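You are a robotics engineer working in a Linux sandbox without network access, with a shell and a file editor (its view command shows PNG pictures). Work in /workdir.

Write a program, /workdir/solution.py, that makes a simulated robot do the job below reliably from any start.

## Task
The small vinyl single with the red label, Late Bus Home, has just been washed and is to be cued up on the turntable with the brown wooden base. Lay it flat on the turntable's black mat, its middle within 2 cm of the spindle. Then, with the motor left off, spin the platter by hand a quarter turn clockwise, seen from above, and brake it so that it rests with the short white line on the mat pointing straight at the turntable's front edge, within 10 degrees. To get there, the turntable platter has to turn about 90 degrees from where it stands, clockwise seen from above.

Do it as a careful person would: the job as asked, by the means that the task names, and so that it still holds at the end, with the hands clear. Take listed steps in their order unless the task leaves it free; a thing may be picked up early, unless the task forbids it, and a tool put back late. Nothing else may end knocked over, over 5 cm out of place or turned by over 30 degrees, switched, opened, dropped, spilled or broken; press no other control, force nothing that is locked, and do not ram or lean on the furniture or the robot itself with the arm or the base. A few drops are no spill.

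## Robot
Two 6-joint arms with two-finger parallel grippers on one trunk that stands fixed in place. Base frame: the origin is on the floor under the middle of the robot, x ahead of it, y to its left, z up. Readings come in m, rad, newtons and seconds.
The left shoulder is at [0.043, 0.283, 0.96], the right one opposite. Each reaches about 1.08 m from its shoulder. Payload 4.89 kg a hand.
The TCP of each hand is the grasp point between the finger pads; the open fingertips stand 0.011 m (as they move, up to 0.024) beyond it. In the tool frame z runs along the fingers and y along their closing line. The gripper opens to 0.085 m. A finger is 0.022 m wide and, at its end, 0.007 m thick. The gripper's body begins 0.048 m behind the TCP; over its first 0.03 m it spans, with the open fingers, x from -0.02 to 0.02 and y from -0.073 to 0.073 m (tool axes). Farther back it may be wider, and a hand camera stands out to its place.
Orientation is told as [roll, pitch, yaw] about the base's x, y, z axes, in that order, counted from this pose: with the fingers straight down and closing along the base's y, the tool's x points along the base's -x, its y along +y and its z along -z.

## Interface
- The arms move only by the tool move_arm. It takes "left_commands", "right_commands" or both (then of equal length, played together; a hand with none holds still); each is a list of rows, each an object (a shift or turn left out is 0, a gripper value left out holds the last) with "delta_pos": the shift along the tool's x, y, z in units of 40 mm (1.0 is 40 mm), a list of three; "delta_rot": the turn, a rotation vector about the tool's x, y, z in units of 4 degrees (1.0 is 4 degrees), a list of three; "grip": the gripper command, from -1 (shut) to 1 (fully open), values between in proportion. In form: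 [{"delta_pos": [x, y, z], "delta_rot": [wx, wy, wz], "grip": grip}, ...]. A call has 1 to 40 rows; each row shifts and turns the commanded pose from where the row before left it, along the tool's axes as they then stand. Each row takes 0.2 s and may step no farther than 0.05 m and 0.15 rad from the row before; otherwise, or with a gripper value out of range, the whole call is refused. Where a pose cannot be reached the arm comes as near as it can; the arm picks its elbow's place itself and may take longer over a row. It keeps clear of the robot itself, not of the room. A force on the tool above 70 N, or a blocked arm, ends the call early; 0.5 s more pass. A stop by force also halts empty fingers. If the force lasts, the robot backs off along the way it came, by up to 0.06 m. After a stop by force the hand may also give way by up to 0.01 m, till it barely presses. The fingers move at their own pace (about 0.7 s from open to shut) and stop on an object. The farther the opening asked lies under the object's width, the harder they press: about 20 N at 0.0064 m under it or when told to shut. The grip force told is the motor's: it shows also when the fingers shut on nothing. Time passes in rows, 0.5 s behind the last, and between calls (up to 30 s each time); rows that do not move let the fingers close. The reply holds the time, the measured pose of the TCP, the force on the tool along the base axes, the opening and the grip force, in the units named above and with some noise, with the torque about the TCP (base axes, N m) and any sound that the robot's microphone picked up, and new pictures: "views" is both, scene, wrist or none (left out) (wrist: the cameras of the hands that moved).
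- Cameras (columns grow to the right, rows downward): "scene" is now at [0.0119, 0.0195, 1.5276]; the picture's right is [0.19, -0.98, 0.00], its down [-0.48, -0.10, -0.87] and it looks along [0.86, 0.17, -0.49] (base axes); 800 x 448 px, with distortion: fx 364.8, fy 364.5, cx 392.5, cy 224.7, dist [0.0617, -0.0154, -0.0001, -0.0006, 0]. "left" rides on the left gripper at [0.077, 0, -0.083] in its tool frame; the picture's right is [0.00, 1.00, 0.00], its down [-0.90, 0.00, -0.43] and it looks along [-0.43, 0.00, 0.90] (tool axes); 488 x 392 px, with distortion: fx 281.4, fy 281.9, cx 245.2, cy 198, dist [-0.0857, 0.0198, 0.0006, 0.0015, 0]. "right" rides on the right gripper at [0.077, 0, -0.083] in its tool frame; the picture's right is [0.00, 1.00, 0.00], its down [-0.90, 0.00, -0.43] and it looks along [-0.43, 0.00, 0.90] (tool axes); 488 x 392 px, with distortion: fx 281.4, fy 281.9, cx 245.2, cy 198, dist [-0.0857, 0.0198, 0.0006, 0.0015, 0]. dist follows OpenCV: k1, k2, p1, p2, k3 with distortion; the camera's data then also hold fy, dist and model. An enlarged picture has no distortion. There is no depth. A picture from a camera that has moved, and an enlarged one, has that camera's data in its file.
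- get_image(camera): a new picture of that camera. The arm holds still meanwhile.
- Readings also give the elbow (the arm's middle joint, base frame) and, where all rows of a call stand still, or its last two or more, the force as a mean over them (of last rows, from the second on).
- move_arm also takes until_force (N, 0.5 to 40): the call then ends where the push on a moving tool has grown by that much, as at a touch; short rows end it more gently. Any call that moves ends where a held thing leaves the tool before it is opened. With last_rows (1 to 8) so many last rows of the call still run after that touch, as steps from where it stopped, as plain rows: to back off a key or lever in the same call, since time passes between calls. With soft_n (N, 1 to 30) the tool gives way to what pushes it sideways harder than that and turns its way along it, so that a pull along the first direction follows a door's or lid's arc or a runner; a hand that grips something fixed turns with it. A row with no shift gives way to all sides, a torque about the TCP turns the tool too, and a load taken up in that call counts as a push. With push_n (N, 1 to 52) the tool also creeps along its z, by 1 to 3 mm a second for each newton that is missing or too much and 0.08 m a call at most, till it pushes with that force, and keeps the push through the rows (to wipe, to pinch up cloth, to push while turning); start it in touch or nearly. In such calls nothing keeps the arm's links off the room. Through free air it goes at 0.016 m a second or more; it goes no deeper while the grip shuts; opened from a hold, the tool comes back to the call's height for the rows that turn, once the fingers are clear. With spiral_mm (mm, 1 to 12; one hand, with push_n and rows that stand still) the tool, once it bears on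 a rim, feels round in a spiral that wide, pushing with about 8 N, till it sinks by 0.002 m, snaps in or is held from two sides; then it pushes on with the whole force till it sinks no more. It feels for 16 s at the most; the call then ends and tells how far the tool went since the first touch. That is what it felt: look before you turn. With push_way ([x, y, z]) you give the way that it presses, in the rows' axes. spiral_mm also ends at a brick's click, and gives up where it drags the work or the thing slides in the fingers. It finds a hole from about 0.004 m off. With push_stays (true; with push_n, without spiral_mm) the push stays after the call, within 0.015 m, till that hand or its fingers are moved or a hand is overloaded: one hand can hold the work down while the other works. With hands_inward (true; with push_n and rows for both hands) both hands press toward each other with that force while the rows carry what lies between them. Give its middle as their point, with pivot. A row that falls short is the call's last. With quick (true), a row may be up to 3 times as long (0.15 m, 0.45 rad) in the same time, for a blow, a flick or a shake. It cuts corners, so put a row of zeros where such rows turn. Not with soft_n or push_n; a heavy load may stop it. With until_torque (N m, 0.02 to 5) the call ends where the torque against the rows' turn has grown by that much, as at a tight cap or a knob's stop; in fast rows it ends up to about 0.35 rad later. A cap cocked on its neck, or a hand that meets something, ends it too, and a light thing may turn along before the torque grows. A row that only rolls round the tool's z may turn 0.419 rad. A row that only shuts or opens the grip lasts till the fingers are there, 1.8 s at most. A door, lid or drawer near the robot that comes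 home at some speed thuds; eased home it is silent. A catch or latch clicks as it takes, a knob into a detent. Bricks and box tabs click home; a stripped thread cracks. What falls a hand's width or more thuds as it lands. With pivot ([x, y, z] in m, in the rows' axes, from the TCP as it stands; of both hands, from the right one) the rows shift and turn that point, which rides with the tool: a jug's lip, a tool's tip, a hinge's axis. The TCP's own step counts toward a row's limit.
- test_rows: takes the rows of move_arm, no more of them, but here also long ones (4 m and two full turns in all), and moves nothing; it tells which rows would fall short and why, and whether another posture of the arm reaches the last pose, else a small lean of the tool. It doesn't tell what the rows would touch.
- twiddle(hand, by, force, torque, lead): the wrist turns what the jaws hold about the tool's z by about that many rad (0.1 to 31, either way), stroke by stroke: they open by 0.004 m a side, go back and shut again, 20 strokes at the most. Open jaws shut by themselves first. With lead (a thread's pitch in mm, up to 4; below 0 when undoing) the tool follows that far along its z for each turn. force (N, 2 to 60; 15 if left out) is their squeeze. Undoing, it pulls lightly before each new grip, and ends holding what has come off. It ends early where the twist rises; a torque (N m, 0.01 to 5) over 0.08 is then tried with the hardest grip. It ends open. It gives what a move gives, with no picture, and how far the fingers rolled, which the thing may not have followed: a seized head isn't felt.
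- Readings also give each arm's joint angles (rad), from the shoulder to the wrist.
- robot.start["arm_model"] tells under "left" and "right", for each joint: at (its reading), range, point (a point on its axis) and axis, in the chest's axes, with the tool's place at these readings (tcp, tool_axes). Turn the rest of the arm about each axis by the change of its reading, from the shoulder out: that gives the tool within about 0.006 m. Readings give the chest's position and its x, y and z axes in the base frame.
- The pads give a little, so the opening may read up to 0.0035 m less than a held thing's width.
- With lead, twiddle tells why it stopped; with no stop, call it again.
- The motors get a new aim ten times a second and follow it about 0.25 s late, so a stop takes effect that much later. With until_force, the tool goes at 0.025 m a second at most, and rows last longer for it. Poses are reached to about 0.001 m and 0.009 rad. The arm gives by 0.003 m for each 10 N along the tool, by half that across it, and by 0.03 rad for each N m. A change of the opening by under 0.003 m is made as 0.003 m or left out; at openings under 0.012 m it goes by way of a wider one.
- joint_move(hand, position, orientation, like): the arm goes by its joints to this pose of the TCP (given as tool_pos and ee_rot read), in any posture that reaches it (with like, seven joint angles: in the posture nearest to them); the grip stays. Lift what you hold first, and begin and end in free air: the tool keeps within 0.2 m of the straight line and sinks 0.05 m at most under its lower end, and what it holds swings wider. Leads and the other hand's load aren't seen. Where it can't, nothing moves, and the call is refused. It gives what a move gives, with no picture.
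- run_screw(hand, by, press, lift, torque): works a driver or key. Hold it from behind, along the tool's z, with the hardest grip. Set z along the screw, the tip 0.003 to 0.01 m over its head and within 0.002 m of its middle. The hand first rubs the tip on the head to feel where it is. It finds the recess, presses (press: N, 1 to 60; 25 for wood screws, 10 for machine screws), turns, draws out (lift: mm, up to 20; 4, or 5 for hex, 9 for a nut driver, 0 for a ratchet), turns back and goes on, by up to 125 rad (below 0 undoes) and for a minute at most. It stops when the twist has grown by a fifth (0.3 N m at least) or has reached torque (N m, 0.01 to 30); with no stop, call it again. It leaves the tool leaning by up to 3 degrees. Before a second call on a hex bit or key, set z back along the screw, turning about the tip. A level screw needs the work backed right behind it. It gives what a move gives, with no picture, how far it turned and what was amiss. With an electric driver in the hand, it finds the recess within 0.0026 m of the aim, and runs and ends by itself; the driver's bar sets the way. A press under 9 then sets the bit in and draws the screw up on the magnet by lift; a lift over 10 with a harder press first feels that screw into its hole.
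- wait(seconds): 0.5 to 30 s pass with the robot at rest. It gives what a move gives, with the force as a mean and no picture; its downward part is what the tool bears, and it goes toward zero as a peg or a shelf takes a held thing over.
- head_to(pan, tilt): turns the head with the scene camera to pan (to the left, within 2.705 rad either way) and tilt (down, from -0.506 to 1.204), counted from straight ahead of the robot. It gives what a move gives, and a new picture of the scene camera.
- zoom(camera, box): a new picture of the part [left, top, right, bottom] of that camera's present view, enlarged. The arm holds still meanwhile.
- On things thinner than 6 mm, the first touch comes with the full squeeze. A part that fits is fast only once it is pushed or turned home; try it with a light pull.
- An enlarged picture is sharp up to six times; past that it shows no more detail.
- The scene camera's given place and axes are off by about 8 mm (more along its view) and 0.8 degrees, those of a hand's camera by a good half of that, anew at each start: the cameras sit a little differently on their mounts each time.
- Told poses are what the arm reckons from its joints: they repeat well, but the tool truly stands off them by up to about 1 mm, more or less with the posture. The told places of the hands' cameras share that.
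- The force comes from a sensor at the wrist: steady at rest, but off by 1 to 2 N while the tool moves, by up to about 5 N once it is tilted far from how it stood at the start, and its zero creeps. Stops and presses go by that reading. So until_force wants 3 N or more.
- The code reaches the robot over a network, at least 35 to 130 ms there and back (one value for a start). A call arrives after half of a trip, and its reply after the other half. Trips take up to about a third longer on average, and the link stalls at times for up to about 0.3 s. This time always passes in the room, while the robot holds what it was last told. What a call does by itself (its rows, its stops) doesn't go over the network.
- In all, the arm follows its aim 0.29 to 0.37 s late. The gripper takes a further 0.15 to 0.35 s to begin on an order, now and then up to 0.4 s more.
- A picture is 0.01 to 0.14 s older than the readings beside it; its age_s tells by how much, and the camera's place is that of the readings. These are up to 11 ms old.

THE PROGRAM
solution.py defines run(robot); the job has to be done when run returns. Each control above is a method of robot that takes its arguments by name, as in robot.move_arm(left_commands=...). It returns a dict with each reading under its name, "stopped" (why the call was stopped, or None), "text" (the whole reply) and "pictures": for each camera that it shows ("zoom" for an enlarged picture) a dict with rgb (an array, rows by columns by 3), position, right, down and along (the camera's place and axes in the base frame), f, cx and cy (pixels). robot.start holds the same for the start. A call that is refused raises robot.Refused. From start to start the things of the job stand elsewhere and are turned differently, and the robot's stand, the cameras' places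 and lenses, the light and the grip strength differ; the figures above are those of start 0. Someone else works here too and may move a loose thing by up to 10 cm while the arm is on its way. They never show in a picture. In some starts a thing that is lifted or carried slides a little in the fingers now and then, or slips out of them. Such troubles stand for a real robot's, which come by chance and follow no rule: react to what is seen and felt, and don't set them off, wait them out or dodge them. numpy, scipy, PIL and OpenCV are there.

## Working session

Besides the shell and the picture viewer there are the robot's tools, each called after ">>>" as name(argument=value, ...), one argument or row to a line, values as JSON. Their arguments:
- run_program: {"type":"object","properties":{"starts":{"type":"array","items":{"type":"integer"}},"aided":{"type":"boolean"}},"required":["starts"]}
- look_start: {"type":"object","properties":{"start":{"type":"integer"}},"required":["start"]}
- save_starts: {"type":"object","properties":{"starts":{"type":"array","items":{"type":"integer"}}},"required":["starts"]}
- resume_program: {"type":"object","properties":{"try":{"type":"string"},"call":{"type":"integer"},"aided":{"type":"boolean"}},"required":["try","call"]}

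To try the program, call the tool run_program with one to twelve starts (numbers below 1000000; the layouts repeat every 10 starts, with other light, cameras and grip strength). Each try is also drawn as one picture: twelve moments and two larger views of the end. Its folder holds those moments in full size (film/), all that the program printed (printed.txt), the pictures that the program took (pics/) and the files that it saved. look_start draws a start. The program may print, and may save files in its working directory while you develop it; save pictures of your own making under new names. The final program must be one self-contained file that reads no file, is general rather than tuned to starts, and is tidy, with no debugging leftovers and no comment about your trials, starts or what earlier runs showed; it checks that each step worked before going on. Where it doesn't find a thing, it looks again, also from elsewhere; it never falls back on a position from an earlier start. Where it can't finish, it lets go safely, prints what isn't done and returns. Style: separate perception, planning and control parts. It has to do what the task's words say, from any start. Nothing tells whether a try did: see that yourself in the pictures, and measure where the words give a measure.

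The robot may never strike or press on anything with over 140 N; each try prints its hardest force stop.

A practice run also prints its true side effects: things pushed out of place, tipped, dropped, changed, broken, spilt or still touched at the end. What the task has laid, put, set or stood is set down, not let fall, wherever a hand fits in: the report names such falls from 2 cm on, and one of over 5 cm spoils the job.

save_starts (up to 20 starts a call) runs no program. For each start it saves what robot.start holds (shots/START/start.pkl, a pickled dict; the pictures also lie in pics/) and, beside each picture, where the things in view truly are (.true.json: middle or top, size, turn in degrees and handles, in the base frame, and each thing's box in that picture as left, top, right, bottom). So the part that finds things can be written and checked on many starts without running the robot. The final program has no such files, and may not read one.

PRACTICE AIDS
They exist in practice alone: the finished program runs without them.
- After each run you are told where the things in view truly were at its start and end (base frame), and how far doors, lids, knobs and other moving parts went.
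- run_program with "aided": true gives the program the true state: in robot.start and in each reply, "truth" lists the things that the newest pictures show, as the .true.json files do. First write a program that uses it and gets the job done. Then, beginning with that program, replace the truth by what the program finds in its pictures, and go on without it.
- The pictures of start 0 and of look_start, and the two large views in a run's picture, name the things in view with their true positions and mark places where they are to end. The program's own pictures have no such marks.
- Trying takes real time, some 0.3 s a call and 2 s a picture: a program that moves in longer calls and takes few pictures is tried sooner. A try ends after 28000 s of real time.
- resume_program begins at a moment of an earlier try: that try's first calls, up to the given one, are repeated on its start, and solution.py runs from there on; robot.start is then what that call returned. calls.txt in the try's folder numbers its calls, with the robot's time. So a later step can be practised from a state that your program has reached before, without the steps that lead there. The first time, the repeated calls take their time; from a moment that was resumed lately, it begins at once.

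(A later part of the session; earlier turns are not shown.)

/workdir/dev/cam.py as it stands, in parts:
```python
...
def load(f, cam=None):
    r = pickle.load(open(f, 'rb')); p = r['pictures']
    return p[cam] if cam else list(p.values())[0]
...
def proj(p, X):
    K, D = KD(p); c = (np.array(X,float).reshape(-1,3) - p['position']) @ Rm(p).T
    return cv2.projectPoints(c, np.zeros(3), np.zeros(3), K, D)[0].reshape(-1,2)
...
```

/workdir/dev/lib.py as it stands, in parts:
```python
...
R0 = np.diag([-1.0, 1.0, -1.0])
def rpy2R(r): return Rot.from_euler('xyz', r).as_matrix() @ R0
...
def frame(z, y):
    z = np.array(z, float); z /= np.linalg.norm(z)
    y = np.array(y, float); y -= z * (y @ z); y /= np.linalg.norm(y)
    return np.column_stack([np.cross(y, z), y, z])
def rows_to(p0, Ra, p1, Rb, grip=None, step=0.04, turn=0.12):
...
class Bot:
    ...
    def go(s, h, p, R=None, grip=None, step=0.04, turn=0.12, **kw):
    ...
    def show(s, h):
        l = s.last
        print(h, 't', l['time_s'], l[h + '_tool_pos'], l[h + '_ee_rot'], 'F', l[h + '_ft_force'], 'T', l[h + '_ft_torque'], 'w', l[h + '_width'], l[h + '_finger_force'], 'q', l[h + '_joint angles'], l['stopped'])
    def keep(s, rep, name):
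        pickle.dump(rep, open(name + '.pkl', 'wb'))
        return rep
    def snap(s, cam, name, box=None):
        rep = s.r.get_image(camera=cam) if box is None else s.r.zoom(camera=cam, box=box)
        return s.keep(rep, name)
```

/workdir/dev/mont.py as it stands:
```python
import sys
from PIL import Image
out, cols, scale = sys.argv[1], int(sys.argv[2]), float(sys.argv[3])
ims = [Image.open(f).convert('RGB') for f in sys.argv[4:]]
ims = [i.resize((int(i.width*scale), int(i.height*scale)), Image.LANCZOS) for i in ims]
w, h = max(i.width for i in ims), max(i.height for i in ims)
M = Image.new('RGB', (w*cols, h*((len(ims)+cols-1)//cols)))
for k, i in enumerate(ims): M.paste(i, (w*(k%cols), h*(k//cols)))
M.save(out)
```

View /workdir/pics/m.png

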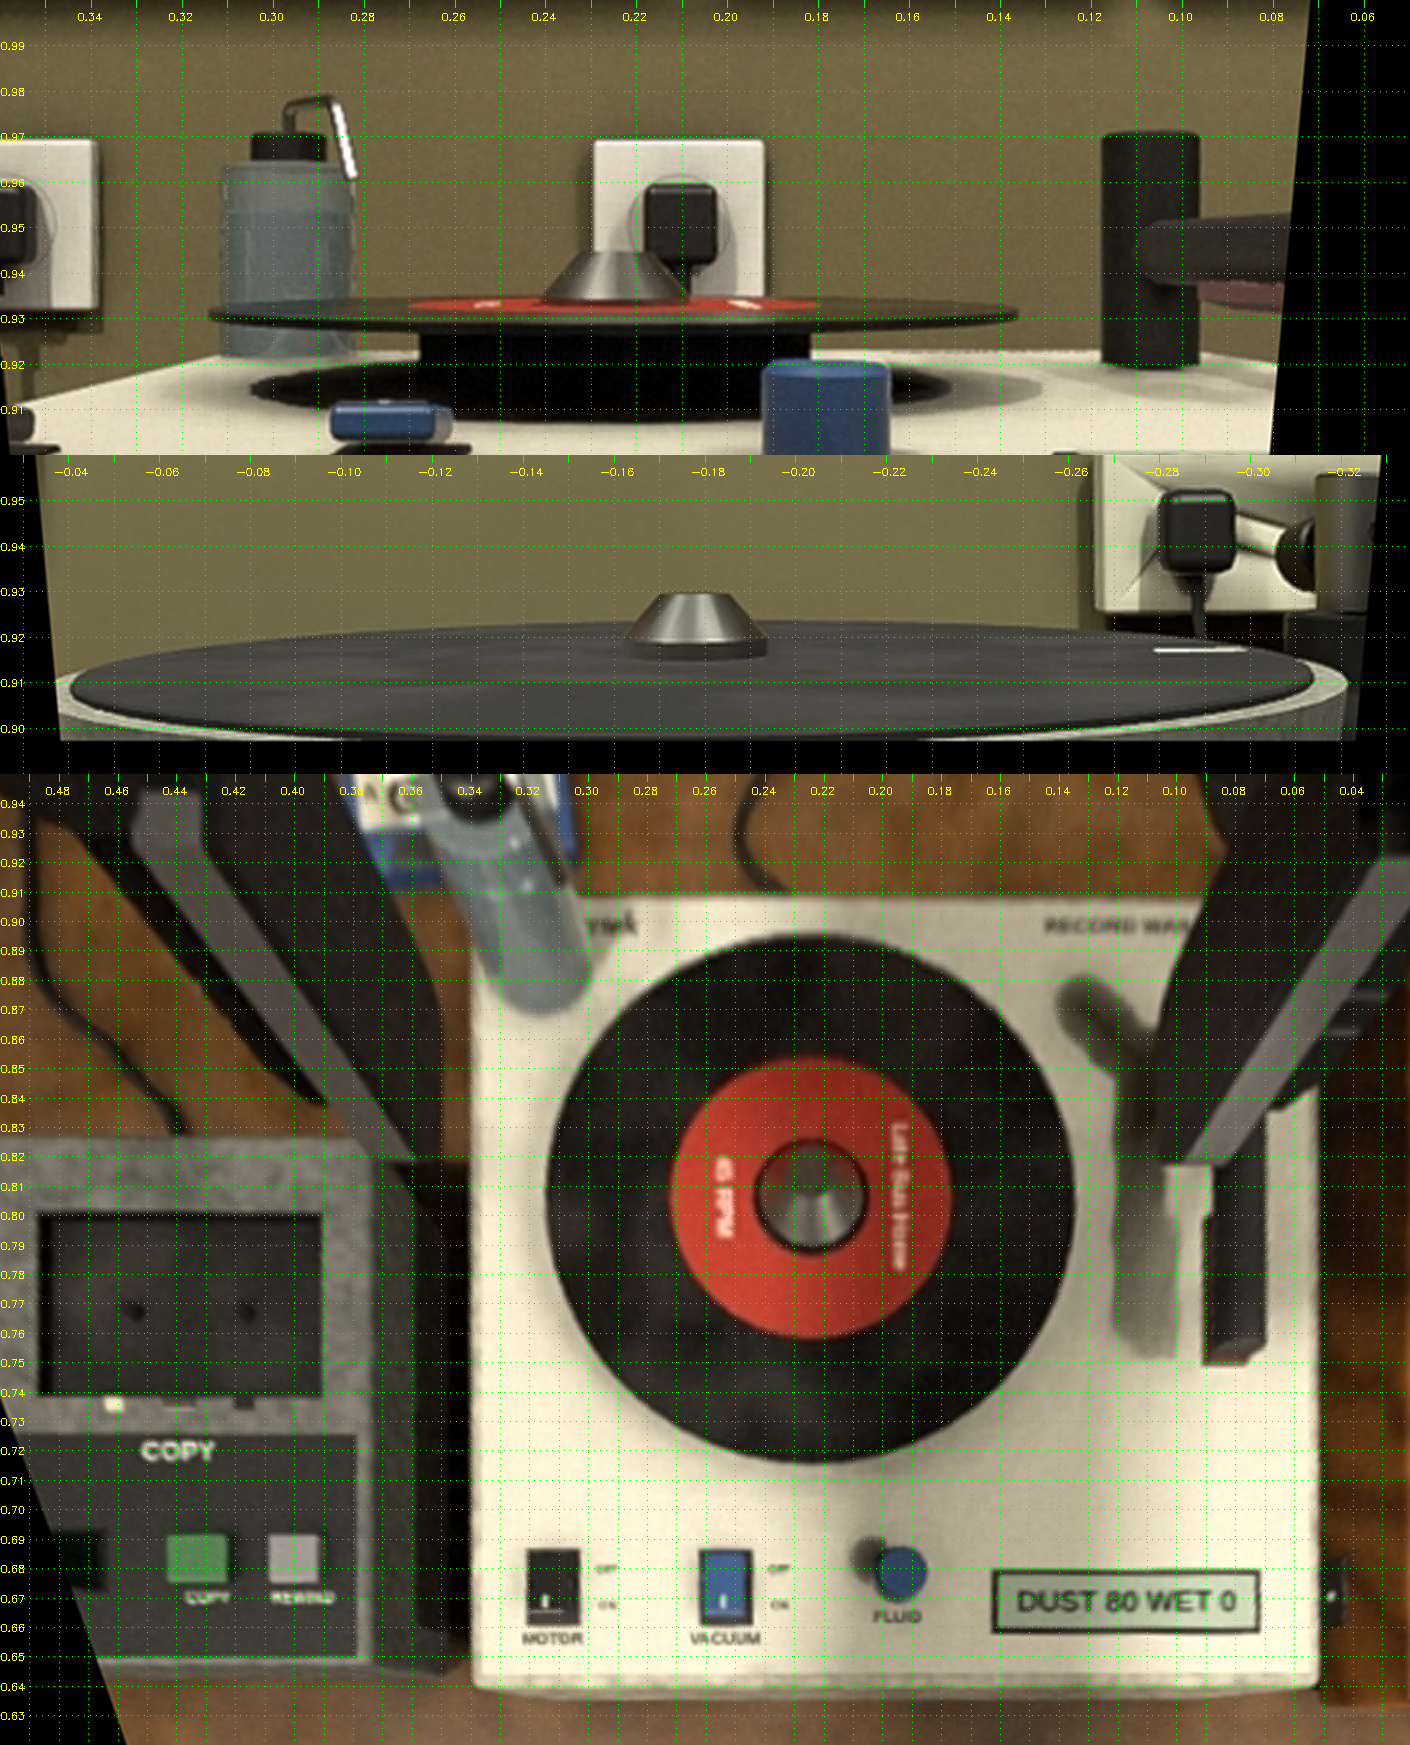

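```bash
cd /workdir; cat > dev/e2.py <<'EOF'
def side(tilt, az=-90):
    t, a = np.radians(tilt), np.radians(az)
    return frame([np.cos(a)*np.cos(t), np.sin(a)*np.cos(t), -np.sin(t)], [0, 0, -1])
def run(robot):
    b = Bot(robot)
    Z = dict(delta_pos=[0,0,0], delta_rot=[0,0,0])
    b.go('right', [0.50, -0.42, 1.2])
    b.go('left', [0.70, 0.25, 1.12], R0)
    for i in range(3):
        b.last = robot.move_arm(left_commands=[Z]); b.show('left')
    b.go('left', [0.55, 0.2, 1.2], R0)
    for i in range(2):
        b.last = robot.move_arm(left_commands=[Z]); b.show('left')
    for i in range(2):
        b.go('left', [0.55, 0.2, 1.2], R0)
    for i in range(4):
        b.last = robot.move_arm(left_commands=[dict(delta_pos=[0,0,0.0125], delta_rot=[0,0,0])]); b.show('left')
    b.go('left', [0.6, 0.0, 1.2], side(25))
    for i in range(2):
        b.go('left', [0.6, 0.0, 1.2], side(25))
    R = frame([0.0, -1, -0.55], [0.0, 0.0, -1])
    # face the head camera
    v = np.array([0.6, 0.05, 1.2]) - np.array([0.01, 0, 1.52]); v /= np.linalg.norm(v)
    z = np.array([0, -1, -0.4]); z = z - v * (z @ v); z /= np.linalg.norm(z)
    R = frame(z, np.cross(z, -v))
    b.go('left', [0.6, 0.0, 1.2], R)
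    robot.head_to(pan=0.05, tilt=0.5)
    for g in (1, -0.4, -1):
        b.last = robot.move_arm(left_commands=[dict(Z, grip=g)]); b.show('left')
        b.keep(b.last, 'pose%g' % g)
        b.snap('scene', 'g%g' % g, [300, 140, 480, 280])
EOF
cat dev/lib.py dev/e2.py > solution.py
```

```text
(no output)
```

>>> run_program(
  starts=[0],
)

```text
start 0: the program ran to its end; ended at 28 s after 25 calls; force stops 0; side effects: none; picture: runs/004_start0/film.png
truly, at the start (base frame, m): vinyl single middle [0.8, 0.22, 0.933], turned 180.0 degrees; turntable mat top [0.81, -0.18, 0.914], turned -90.0 degrees; turntable platter middle [0.81, -0.18, 0.906], turned to 0.0 degrees (shut 0.0, open 360.0); turntable speed switch middle [0.675, -0.32, 0.902], turned to -7.0 degrees (shut -7.0, open 7.0); washer vacuum switch middle [0.675, 0.25, 0.922], turned to -7.0 degrees (shut -7.0, open 7.0); fluid pump button middle [0.678, 0.19, 0.923], slid to -0.0 (shut 0.0, open 0.008); washer motor switch middle [0.675, 0.31, 0.922], turned to -7.0 degrees (shut -7.0, open 7.0); tone arm middle [0.84, -0.38, 0.948], turned to 9.0 degrees (shut 0.0, open 9.0); record level knob middle [0.698, -0.545, 0.967], turned to 135.0 degrees (shut 0.0, open 270.0); turntable motor switch middle [0.675, -0.04, 0.902], turned to -7.0 degrees (shut -7.0, open 7.0); reel tape machine left meter needle middle [0.755, -0.537, 0.962], turned to -0.0 degrees (shut 0.0, open 80.0); velvet lip middle [0.768, 0.085, 0.937], slid to -0.0 (shut 0.0, open 0.003); duplicator rewind button middle [0.689, 0.41, 0.898], slid to -0.0 (shut 0.0, open 0.003); washer platter middle [0.8, 0.22, 0.926], turned to 0.0 degrees (shut 0.0, open 360.0); tone arm pivot middle [0.92, -0.38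, 0.937], turned to 0.0 degrees (shut 0.0, open 48.0); copy start button middle [0.689, 0.445, 0.898], slid to -0.0 (shut 0.0, open 0.003)
truly, at the end (base frame, m): vinyl single middle [0.8, 0.22, 0.933], turned 180.0 degrees; turntable mat top [0.81, -0.18, 0.914], turned -90.0 degrees; turntable platter middle [0.81, -0.18, 0.906], turned to 0.0 degrees (shut 0.0, open 360.0); turntable motor switch middle [0.675, -0.04, 0.902], turned to -7.0 degrees (shut -7.0, open 7.0); velvet lip middle [0.768, 0.085, 0.937], slid to -0.0 (shut 0.0, open 0.003); record level knob middle [0.698, -0.545, 0.967], turned to 135.0 degrees (shut 0.0, open 270.0); fluid pump button middle [0.678, 0.19, 0.923], slid to -0.0 (shut 0.0, open 0.008); suction wand middle [0.819, 0.085, 0.947], turned to 0.0 degrees (shut 0.0, open 72.0); turntable speed switch middle [0.675, -0.32, 0.902], turned to -7.0 degrees (shut -7.0, open 7.0); washer vacuum switch middle [0.675, 0.25, 0.922], turned to -7.0 degrees (shut -7.0, open 7.0); tape machine rewind button middle [0.7, -0.665, 0.962], slid to -0.0 (shut 0.0, open 0.003); washer platter middle [0.8, 0.22, 0.926], turned to 0.0 degrees (shut 0.0, open 360.0); record washer middle [0.78, 0.19, 0.905], turned -90.0 degrees; washer motor switch middle [0.675, 0.31, 0.922], turned to -7.0 degrees (shut -7.0, open 7.0); tone arm middle [0.84, -0.38, 0.948], turned to 9.0 degrees (shut 0.0, open 9.0); tape machine fast forward button middle [0.7, -0.711, 0.962], slid to -0.0 (shut 0.0, open 0.003)
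truly, parts that move: turntable platter turns from 0 (shut) to 360 (open) degrees: 0 at the start, 0 to 0 on the way, 0 at the end; turntable speed switch turns from -7 (shut) to 7 (open) degrees: -7 at the start, -7 to -7 on the way, -7 at the end; washer vacuum switch turns from -7 (shut) to 7 (open) degrees: -7 at the start, -7 to -7 on the way, -7 at the end; fluid pump button slides from 0 (shut) to 8 (open) mm: -0 at the start, -0 to -0 on the way, -0 at the end; washer motor switch turns from -7 (shut) to 7 (open) degrees: -7 at the start, -7 to -7 on the way, -7 at the end; tone arm turns from 0 (shut) to 9 (open) degrees: 9 at the start, 9 to 9 on the way, 9 at the end; record level knob turns from 0 (shut) to 270 (open) degrees: 135 at the start, 135 to 135 on the way, 135 at the end; turntable motor switch turns from -7 (shut) to 7 (open) degrees: -7 at the start, -7 to -7 on the way, -7 at the end
424, 1.573, 0.171] None
left t 9.2 [0.55, 0.1996, 1.2001] [0.0, 0.0, 0.0] F [0.5, 0.6, -0.1] T [-0.09, 0.08, 0.0] w 0.0851 0.1 q [0.171, 0.077, 0.0, 1.344, 1.421, 1.571, 0.169] None
left t 10.1 [0.55, 0.1996, 1.2001] [0.0, 0.0, 0.0] F [0.6, 0.3, -0.3] T [-0.04, 0.1, -0.01] w 0.0851 0.0 q [0.171, 0.077, 0.0, 1.344, 1.422, 1.571, 0.169] None
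left t 11.0 [0.55, 0.1996, 1.2001] [0.0, 0.0, 0.0] F [0.8, 0.2, -0.2] T [-0.03, 0.13, 0.01] w 0.0851 0.0 q [0.171, 0.077, 0.0, 1.344, 1.422, 1.571, 0.169] None
left t 11.9 [0.55, 0.1996, 1.2001] [0.0, 0.0, 0.0] F [0.5, 0.3, -0.3] T [-0.05, 0.08, -0.01] w 0.0851 0.1 q [0.171, 0.077, 0.0, 1.344, 1.422, 1.571, 0.169] None
left t 12.9 [0.55, 0.1996, 1.2001] [0.0, 0.0, 0.0] F [0.4, 0.4, -0.1] T [-0.07, 0.07, 0.0] w 0.0851 0.1 q [0.171, 0.077, 0.0, 1.344, 1.422, 1.571, 0.169] None
left t 13.8 [0.5499, 0.2005, 1.1991] [0.0, 0.0, 0.0] F [0.5, -0.3, -0.3] T [0.04, 0.08, 0.0] w 0.0851 0.0 q [0.169, 0.075, 0.0, 1.349, 1.424, 1.571, 0.168] None
left t 14.7 [0.5499, 0.2004, 1.1991] [0.0, 0.0, 0.0] F [0.3, -0.1, -0.4] T [0.01, 0.06, -0.01] w 0.0851 0.2 q [0.169, 0.075, 0.0, 1.349, 1.424, 1.571, 0.168] None
left t 15.7 [0.5499, 0.2006, 1.198] [0.0, 0.0, 0.0] F [0.5, -0.2, -0.6] T [0.01, 0.08, 0.01] w 0.0851 0.1 q [0.169, 0.075, 0.0, 1.353, 1.428, 1.571, 0.168] None
left t 18.4 [0.6003, -0.0001, 1.2002] [-1.133, 0.0, -0.002] F [-2.5, -3.5, -2.7] T [-0.14, -0.18, 0.27] w 0.0851 0.1 q [0.122, 0.201, 0.0, 1.623, 2.073, 0.452, 0.278] None
left t 19.4 [0.6006, 0.0001, 1.2] [-1.136, 0.002, 0.0] F [-2.3, -3.8, -3.1] T [-0.17, -0.16, 0.25] w 0.0851 0.1 q [0.12, 0.201, 0.0, 1.625, 2.077, 0.45, 0.279] None
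left t 20.3 [0.5995, -0.0003, 1.2002] [-1.134, 0.0, 0.0] F [-2.1, -3.3, -2.6] T [-0.12, -0.16, 0.24] w 0.0851 0.2 q [0.122, 0.199, 0.0, 1.627, 2.079, 0.45, 0.279] None
left t 22.0 [0.5997, -0.0004, 1.1998] [-1.192, 0.494, 0.087] F [-2.2, -4.3, -3.3] T [-0.24, -0.07, 0.18] w 0.0851 0.1 q [0.103, 0.236, 0.0, 1.583, 1.831, 0.332, 0.538] None
left t 24.2 [0.5998, -0.0004, 1.1997] [-1.192, 0.496, 0.087] F [-2.5, -4.2, -2.9] T [-0.2, -0.1, 0.24] w 0.0851 0.1 q [0.103, 0.236, 0.0, 1.581, 1.829, 0.332, 0.538] None
left t 26.1 [0.5998, -0.0004, 1.1997] [-1.192, 0.496, 0.087] F [-2.7, -4.2, -3.2] T [-0.24, -0.11, 0.26] w 0.0253 0.1 q [0.103, 0.236, 0.0, 1.581, 1.829, 0.332, 0.538] None
left t 27.8 [0.5998, -0.0004, 1.1997] [-1.192, 0.496, 0.087] F [-2.4, -4.3, -3.2] T [-0.24, -0.09, 0.22] w 0.0 14.8 q [0.103, 0.236, 0.0, 1.581, 1.829, 0.332, 0.538] None
```

```bash
cd /workdir; head -8 runs/004_start0/printed.txt | cut -c1-120; python3 -c "
import sys; sys.path.insert(0,'dev')
from cam import *
from lib import *
from PIL import Image
D='runs/004_start0/'
out=[]
for g in ('1','-0.4','-1'):
    r=pickle.load(open(D+'pose%s.pkl'%g,'rb')); p=load(D+'g%s.pkl'%g)
    P=np.array(r['left_tool_pos']); R=rpy2R(r['left_ee_rot'])
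    res=0.0003
    Z=np.arange(-0.15,0.05,res); Y=np.arange(-0.085,0.085,res)
    G=P+Z[None,:,None]*R[:,2]+Y[:,None,None]*R[:,1]+0.011*R[:,0]
    uv=proj(p,G.reshape(-1,3)).reshape(len(Y),len(Z),2).astype(np.float32)
    im=cv2.remap(p['rgb'],uv[...,0],uv[...,1],cv2.INTER_CUBIC)
    im=(255*(im/255.)**0.5).astype(np.uint8)
    for k in range(-15,5):
        u=int(round((k*0.01-Z[0])/res)); im[::5,u]=(0,255,0); cv2.putText(im,str(k),(u-8,12),0,0.4,(255,255,0))
    for k in range(-8,9):
        v=int(round((k*0.01-Y[0])/res)); im[v,::5]=(0,255,0); cv2.putText(im,str(k),(0,v+4),0,0.4,(255,255,0))
    out.append(im)
Image.fromarray(np.hstack(out)).save('pics/m.png')
"
```

```text
right t 1.7 [0.4998, -0.4201, 1.2003] [0.003, 0.0, 0.0] F [0.2, 0.1, 0.2] T [0.01, 0.04, -0.01] w 0.0851 0.1 q [-0.312, 
left t 3.6 [0.7004, 0.2509, 1.1203] [0.0, 0.002, -0.002] F [-0.5, -0.3, 0.1] T [0.03, -0.09, 0.02] w 0.0851 0.0 q [0.054
left t 4.6 [0.7002, 0.2508, 1.1202] [0.0, 0.0, 0.0] F [-0.2, -0.2, 0.0] T [0.02, 0.0, 0.01] w 0.0851 0.1 q [0.054, 0.377
left t 5.5 [0.7002, 0.2509, 1.1201] [0.0, 0.0, 0.0] F [-0.1, -0.3, -0.4] T [0.04, 0.01, 0.01] w 0.0851 0.0 q [0.054, 0.3
left t 6.5 [0.7002, 0.2509, 1.1201] [0.0, 0.0, 0.0] F [-0.1, 0.0, 0.2] T [-0.01, 0.0, 0.01] w 0.0851 0.1 q [0.054, 0.377
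left t 8.2 [0.5501, 0.1999, 1.1999] [0.002, -0.002, 0.0] F [0.3, -0.2, -0.5] T [0.03, 0.05, 0.0] w 0.0851 0.0 q [0.171, 
left t 9.2 [0.55, 0.1996, 1.2001] [0.0, 0.0, 0.0] F [0.5, 0.6, -0.1] T [-0.09, 0.08, 0.0] w 0.0851 0.1 q [0.171, 0.077, 
left t 10.1 [0.55, 0.1996, 1.2001] [0.0, 0.0, 0.0] F [0.6, 0.3, -0.3] T [-0.04, 0.1, -0.01] w 0.0851 0.0 q [0.171, 0.077
```

View /workdir/pics/m.png

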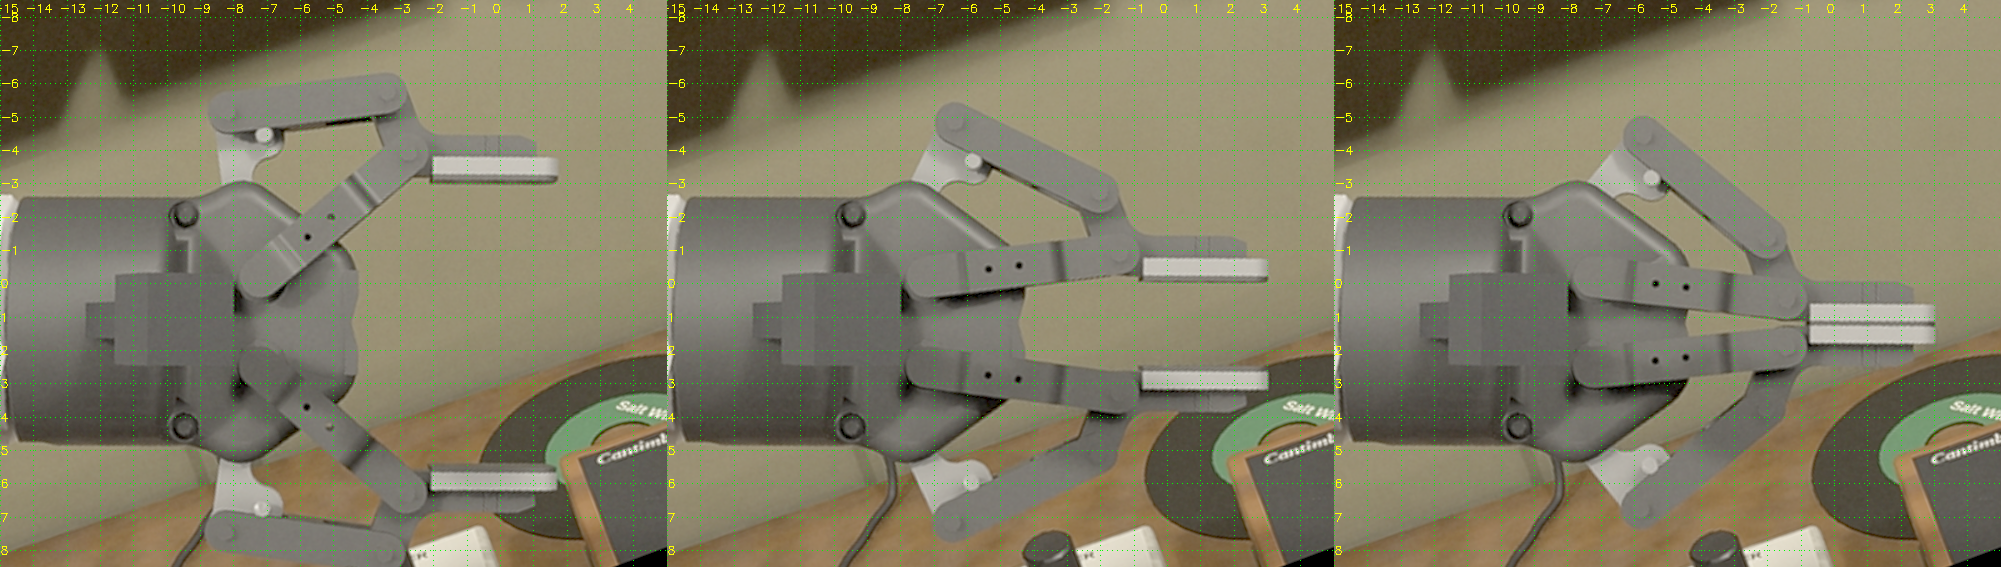

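```bash
cd /workdir; cat > dev/lib2.py <<'EOF'
UP = np.array([0, 0, 1.0])
def side(tilt, az=-90):
    t, a = np.radians(tilt), np.radians(az)
    return frame([np.cos(a)*np.cos(t), np.sin(a)*np.cos(t), -np.sin(t)], [0, 0, -1])
def gv(w): return float(np.clip(w / 0.085 * 2 - 1, -1, 1))
def pad(point, s, R, w):
    return np.asarray(point) + (s - 0.024) * R[:, 2] - w / 2 * R[:, 1], R
class Hand:
    def __init__(s, robot, h):
        s.r, s.h = robot, h; s.last = robot.start; s.sync()
    def sync(s):
        s.p, s.R = np.array(s.last[s.h + '_tool_pos']), rpy2R(s.last[s.h + '_ee_rot'])
    def path(s, poses, grip=None, step=0.04, turn=0.12, hold=0, **kw):
        rows = []; p, R = s.p, s.R
        for q, Q in poses:
            rows += rows_to(p, R, np.array(q, float), Q, grip, step, turn); p, R = np.array(q, float), Q
        rows += [dict(delta_pos=[0,0,0], delta_rot=[0,0,0])] * hold
        s.p, s.R = p, R
        for i in range(0, len(rows), 40):
            s.last = s.r.move_arm(**{s.h + '_commands': rows[i:i + 40]}, **kw)
            if s.last['stopped']: s.sync(); break
        s.show(p)
        return s.last
    def grip(s, w, **kw):
        s.last = s.r.move_arm(**{s.h + '_commands': [dict(grip=gv(w))]}, **kw); s.show(s.p)
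    def show(s, p):
        l, h = s.last, s.h
        T = {t['name']: t for t in l.get('truth', [])}
        print(h[0], l['time_s'], l[h + '_tool_pos'], 'err', np.round((l[h + '_tool_pos'] - p) * 1000, 1), 'F', l[h + '_ft_force'], 'w', l[h + '_width'], l[h + '_finger_force'], l['stopped'] or '', [k for k in l if 'sound' in k or 'heard' in k] or '')
def truth(rep, name):
    for t in rep['truth']:
        if t['name'] == name: return t
def peek(robot, X, half=(100, 56)):
    c = robot.cam
    v = np.array([c['right'], c['down'], c['along']]) @ (X - c['position'])
    u, w = c['cx'] + c['f'] * v[0] / v[2], c['cy'] + c['f'] * v[1] / v[2]
    r = robot.zoom(camera='scene', box=[int(u - half[0]), int(w - half[1]), int(u + half[0]), int(w + half[1])])
    if 'truth' in r:
        t = truth(r, 'vinyl single'); q = truth(r, 'turntable platter')
        print('    truth', t and (t['centre'], t['tilt'], t['yaw']), q and q['now'])
    return r
EOF
cat > dev/e3.py <<'EOF'
class W:
    def __init__(s, r): s.r = r
    def __getattr__(s, k): return getattr(s.r, k)
def run(robot):
    robot = W(robot)
    L, Rh = Hand(robot, 'left'), Hand(robot, 'right')
    C = np.array(truth(robot.start, 'vinyl single')['centre']) - [0, 0, 0.001]
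    S = np.array(truth(robot.start, 'turntable mat')['top'])
    Rh.path([([0.5, -0.45, 1.2], R0)])
    robot.cam = robot.head_to(pan=0.0, tilt=0.6)['pictures']['scene']
    u = np.array([0, -1.0, 0]); RAD = 0.0875; w = 0.022
    rim = C - RAD * u
    R = side(25)
    L.path([pad(rim - 0.012 * u + 0.10 * UP, 0, R, w)], grip=gv(w))
    L.path([pad(rim - 0.012 * u + 0.01 * UP, 0, R, w)], step=0.02)
    L.path([pad(rim - 0.012 * u - 0.004 * UP, 0, R, w)], step=0.005, until_force=5)
    peek(robot, rim)
    L.path([pad(rim, 0.0095, R, w), pad(rim + 0.008 * UP, 0.028, R, w)], step=0.005, until_force=5, views='wrist')
    peek(robot, rim)
    lever = RAD + 0.043
    def edge(a): return C + 0.043 * u + lever * (-np.cos(np.radians(a)) * u + np.sin(np.radians(a)) * UP)
    R = side(13)
    L.path([pad(edge(13), 0.028, R, 0.002)], step=0.005, turn=0.05)
    peek(robot, rim)
    L.grip(0)
    peek(robot, rim)
    L.path([(L.p + 0.065 * UP, R)], step=0.015, views='wrist')
    peek(robot, rim)
    def edge2(a): return S + RAD * u + 2 * RAD * (-np.cos(np.radians(a)) * u + np.sin(np.radians(a)) * UP)
    R2 = side(18)
    p, _ = pad(edge2(18), 0.028, R2, 0.002)
    L.path([([p[0], p[1], L.p[2] + 0.01], R2)], step=0.025)
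    peek(robot, S)
    L.path([(p + 0.001 * UP, R2)], step=0.01)
    peek(robot, S)
    L.grip(0.016)
    peek(robot, S)
    L.path([pad(edge2(a), s, side(t), 0.016) for a, s, t in [(15, 0.026, 20), (10, 0.02, 24), (5, 0.012, 28), (3.8, 0.006, 28)]], step=0.005, turn=0.04)
    peek(robot, S)
    L.path([(L.p - 0.02 * u, L.R)], step=0.004)
    peek(robot, S)
    L.path([(L.p + 0.1 * UP - 0.02 * u, L.R), ([0.55, 0.4, 1.2], R0)], grip=gv(0.016))
    def at(a): return S + 0.112 * np.array([np.cos(np.radians(a)), np.sin(np.radians(a)), 0])
    Rh.path([(at(225) + 0.1 * UP, R0), (at(225) + 0.034 * UP, R0)], grip=-1)
    Rh.path([(at(225) + 0.015 * UP, R0)], step=0.002, until_force=4)
    z = Rh.p[2] - S[2]
    Rh.path([(Rh.p, R0)], hold=2)
    Rh.path([(at(a) + z * UP, R0) for a in np.arange(222, 134, -3)], hold=3)
    peek(robot, S)
    Rh.path([(Rh.p + 0.01 * UP, R0)], step=0.003)
    Rh.path([(Rh.p + 0.1 * UP, R0), ([0.5, -0.45, 1.2], R0)])
    peek(robot, S)
EOF
cat dev/lib.py dev/lib2.py dev/e3.py > solution.py
```

```text
(no output)
```

>>> run_program(
  starts=[0],
  aided=true,
)

```text
start 0: the program ran to its end; ended at 55 s after 33 calls; force stops 0; side effects: single red doesn't lie flat; picture: runs/005_start0/film.png
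truly, at the start (base frame, m): vinyl single middle [0.8, 0.22, 0.933], turned 180.0 degrees; turntable mat top [0.81, -0.18, 0.914], turned -90.0 degrees; turntable platter middle [0.81, -0.18, 0.906], turned to 0.0 degrees (shut 0.0, open 360.0); turntable speed switch middle [0.675, -0.32, 0.902], turned to -7.0 degrees (shut -7.0, open 7.0); washer vacuum switch middle [0.675, 0.25, 0.922], turned to -7.0 degrees (shut -7.0, open 7.0); fluid pump button middle [0.678, 0.19, 0.923], slid to -0.0 (shut 0.0, open 0.008); washer motor switch middle [0.675, 0.31, 0.922], turned to -7.0 degrees (shut -7.0, open 7.0); tone arm middle [0.84, -0.38, 0.948], turned to 9.0 degrees (shut 0.0, open 9.0); record level knob middle [0.698, -0.545, 0.967], turned to 135.0 degrees (shut 0.0, open 270.0); turntable motor switch middle [0.675, -0.04, 0.902], turned to -7.0 degrees (shut -7.0, open 7.0); reel tape machine left meter needle middle [0.755, -0.537, 0.962], turned to -0.0 degrees (shut 0.0, open 80.0); velvet lip middle [0.768, 0.085, 0.937], slid to -0.0 (shut 0.0, open 0.003); duplicator rewind button middle [0.689, 0.41, 0.898], slid to -0.0 (shut 0.0, open 0.003); washer platter middle [0.8, 0.22, 0.926], turned to 0.0 degrees (shut 0.0, open 360.0); tone arm pivot middle [0.92, -0.38, 0.937], turned to 0.0 degrees (shut 0.0, open 48.0); copy start button middle [0.689, 0.445, 0.898], slid to -0.0 (shut 0.0, open 0.003)
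truly, at the end (base frame, m): vinyl single middle [0.808, -0.192, 0.927], turned 171.0 degrees; turntable mat top [0.81, -0.18, 0.914], turned -98.0 degrees; turntable platter middle [0.81, -0.18, 0.906], turned to 8.5 degrees (shut 0.0, open 360.0); washer motor switch middle [0.675, 0.31, 0.922], turned to -7.0 degrees (shut -7.0, open 7.0); record level knob middle [0.698, -0.545, 0.967], turned to 135.0 degrees (shut 0.0, open 270.0); duplicator rewind button middle [0.689, 0.41, 0.898], slid to -0.0 (shut 0.0, open 0.003); copy start button middle [0.689, 0.445, 0.898], slid to -0.0 (shut 0.0, open 0.003); washer vacuum switch middle [0.675, 0.25, 0.922], turned to -7.0 degrees (shut -7.0, open 7.0); turntable speed switch middle [0.675, -0.32, 0.902], turned to -7.0 degrees (shut -7.0, open 7.0); fluid pump button middle [0.678, 0.19, 0.923], slid to -0.0 (shut 0.0, open 0.008); tape machine rewind button middle [0.7, -0.665, 0.962], slid to -0.0 (shut 0.0, open 0.003); duplicator power switch middle [0.687, 0.625, 0.9], turned to -7.0 degrees (shut -7.0, open 7.0); tape machine fast forward button middle [0.7, -0.711, 0.962], slid to -0.0 (shut 0.0, open 0.003); washer platter middle [0.8, 0.22, 0.926], turned to -1.3 degrees (shut 0.0, open 360.0); cassette duplicator middle [0.75, 0.52, 0.858], turned -90.0 degrees; tone arm middle [0.84, -0.38, 0.948], turned to 9.0 degrees (shut 0.0, open 9.0)
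truly, parts that move: turntable platter turns from 0 (shut) to 360 (open) degrees: 0 at the start, -0.1 to 8.5 on the way, 8.5 at the end; turntable speed switch turns from -7 (shut) to 7 (open) degrees: -7 at the start, -7 to -7 on the way, -7 at the end; washer vacuum switch turns from -7 (shut) to 7 (open) degrees: -7 at the start, -7 to -7 on the way, -7 at the end; fluid pump button slides from 0 (shut) to 8 (open) mm: -0 at the start, -0 to -0 on the way, -0 at the end; washer motor switch turns from -7 (shut) to 7 (open) degrees: -7 at the start, -7 to -7 on the way, -7 at the end; tone arm turns from 0 (shut) to 9 (open) degrees: 9 at the start, 9 to 9 on the way, 9 at the end; record level knob turns from 0 (shut) to 270 (open) degrees: 135 at the start, 135 to 135 on the way, 135 at the end; turntable motor switch turns from -7 (shut) to 7 (open) degrees: -7 at the start, -7 to -7 on the way, -7 at the end
r 1.9 [0.4997, -0.4502, 1.1996] err [-0.3 -0.2 -0.4] F [-0.3, 0.0, 0.7] w 0.0851 0.1  
l 6.2 [0.7995, 0.3368, 1.0521] err [-0.5  0.2 -0. ] F [-2.6, -4.4, -2.7] w 0.0224 0.1  
l 7.9 [0.7996, 0.3367, 0.9625] err [-0.4  0.1  0.4] F [-1.9, -4.3, -2.4] w 0.0224 0.0  
l 9.2 [0.7999, 0.3369, 0.9482] err [-0.1  0.3  0.1] F [-2.3, -3.6, -2.4] w 0.0224 0.0  
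    truth ([0.8, 0.22, 0.933], 0, 180.0) 0.0
l 11.9 [0.7999, 0.2994, 0.9483] err [-0.1  0.2  0. ] F [-2.1, -3.7, -3.1] w 0.0224 0.2  
    truth ([0.8, 0.217, 0.935], 3, 180.0) 0.0
l 13.8 [0.8, 0.3009, 0.9618] err [0.  0.9 0.4] F [-2.7, -5.1, -3.0] w 0.0224 0.5  
    truth ([0.8, 0.216, 0.939], 8, 180.0) 0.0
l 15.5 [0.8, 0.3008, 0.9619] err [0.  0.8 0.5] F [-2.9, -4.9, -3.2] w 0.0024 14.2  
    truth ([0.8, 0.215, 0.942], 13, 180.0) 0.0
l 17.5 [0.7999, 0.3004, 1.0268] err [-0.1  0.4  0.4] F [-2.5, -4.3, -3.5] w 0.0024 14.5  
    truth ([0.799, 0.212, 1.007], 13, 179.0) 0.0
l 21.8 [0.8094, -0.1048, 1.0376] err [-0.6  0.4  1.2] F [-2.5, -4.0, -3.3] w 0.0024 14.4  
    truth ([0.809, -0.196, 1.008], 18, 180.0) 0.0
l 24.1 [0.8098, -0.1054, 0.9721] err [-0.2 -0.2  3.3] F [-2.7, -4.0, -3.1] w 0.0024 14.4  
    truth ([0.81, -0.197, 0.943], 18, 180.0) 0.0
l 25.7 [0.8099, -0.1047, 0.9704] err [-0.1  0.5  1.6] F [-2.6, -3.4, -2.8] w 0.016 0.3  
    truth ([0.81, -0.196, 0.938], 15, 180.0) -0.1
l 28.6 [0.8097, -0.0813, 0.9418] err [-0.3 -0.6  0.7] F [-1.7, -3.5, -1.9] w 0.016 0.1  
    truth ([0.81, -0.192, 0.927], 7, 180.0) -0.1
l 30.7 [0.81, -0.0608, 0.9413] err [ 0.  -0.1  0.2] F [-2.2, -4.2, -2.6] w 0.016 0.1  
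    truth ([0.81, -0.192, 0.927], 8, 180.0) -0.1
l 35.2 [0.5488, 0.3999, 1.2001] err [-1.2 -0.1  0.1] F [0.4, 0.2, 0.2] w 0.016 0.0  
r 38.1 [0.7308, -0.2589, 0.948] err [-0.   0.3 -0. ] F [-0.6, -0.1, 0.4] w 0.0 16.6  
r 40.3 [0.7304, -0.2591, 0.9381] err [-0.4  0.1  9.1] F [-0.5, 0.2, 1.5] w 0.0 10.1 stopped in row 8 (right hand): the force on the tool changed by as much as was asked; the commanded pose now lies on the row's line, as far along as the tool got 
r 41.6 [0.7305, -0.2593, 0.9382] err [ 0.1 -0.2  0.1] F [-0.2, 0.1, 0.8] w 0.0 16.2  
r 49.0 [0.7305, -0.1008, 0.9383] err [-0.3  0.   0.2] F [-0.2, 0.1, 0.4] w 0.0 16.6  
    truth ([0.808, -0.192, 0.927], 8, 171.0) 8.5
r 50.6 [0.7305, -0.1007, 0.9484] err [-0.3  0.1  0.3] F [-0.1, 0.1, -0.3] w 0.0 16.0  
r 54.4 [0.5004, -0.4516, 1.1999] err [ 0.4 -1.6 -0.1] F [-0.1, 0.6, 0.4] w 0.0 15.8  
    truth ([0.808, -0.192, 0.927], 8, 171.0) 8.5
```

```bash
cd /workdir; P=runs/005_start0/pics; ls $P/*.png; python3 dev/mont.py pics/m.png 3 0.8 $(ls $P/*zoom.png | head -11) $(ls $P/*left.png | tail -1)
```

```text
runs/005_start0/pics/000_left.png
runs/005_start0/pics/000_right.png
runs/005_start0/pics/000_scene.png
runs/005_start0/pics/002_scene.png
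runs/005_start0/pics/007_zoom.png
runs/005_start0/pics/008_left.png
runs/005_start0/pics/009_zoom.png
runs/005_start0/pics/011_zoom.png
runs/005_start0/pics/014_zoom.png
runs/005_start0/pics/015_left.png
runs/005_start0/pics/016_zoom.png
runs/005_start0/pics/019_zoom.png
runs/005_start0/pics/021_zoom.png
runs/005_start0/pics/023_zoom.png
runs/005_start0/pics/026_zoom.png
runs/005_start0/pics/028_zoom.png
runs/005_start0/pics/037_zoom.png
runs/005_start0/pics/041_zoom.png
```

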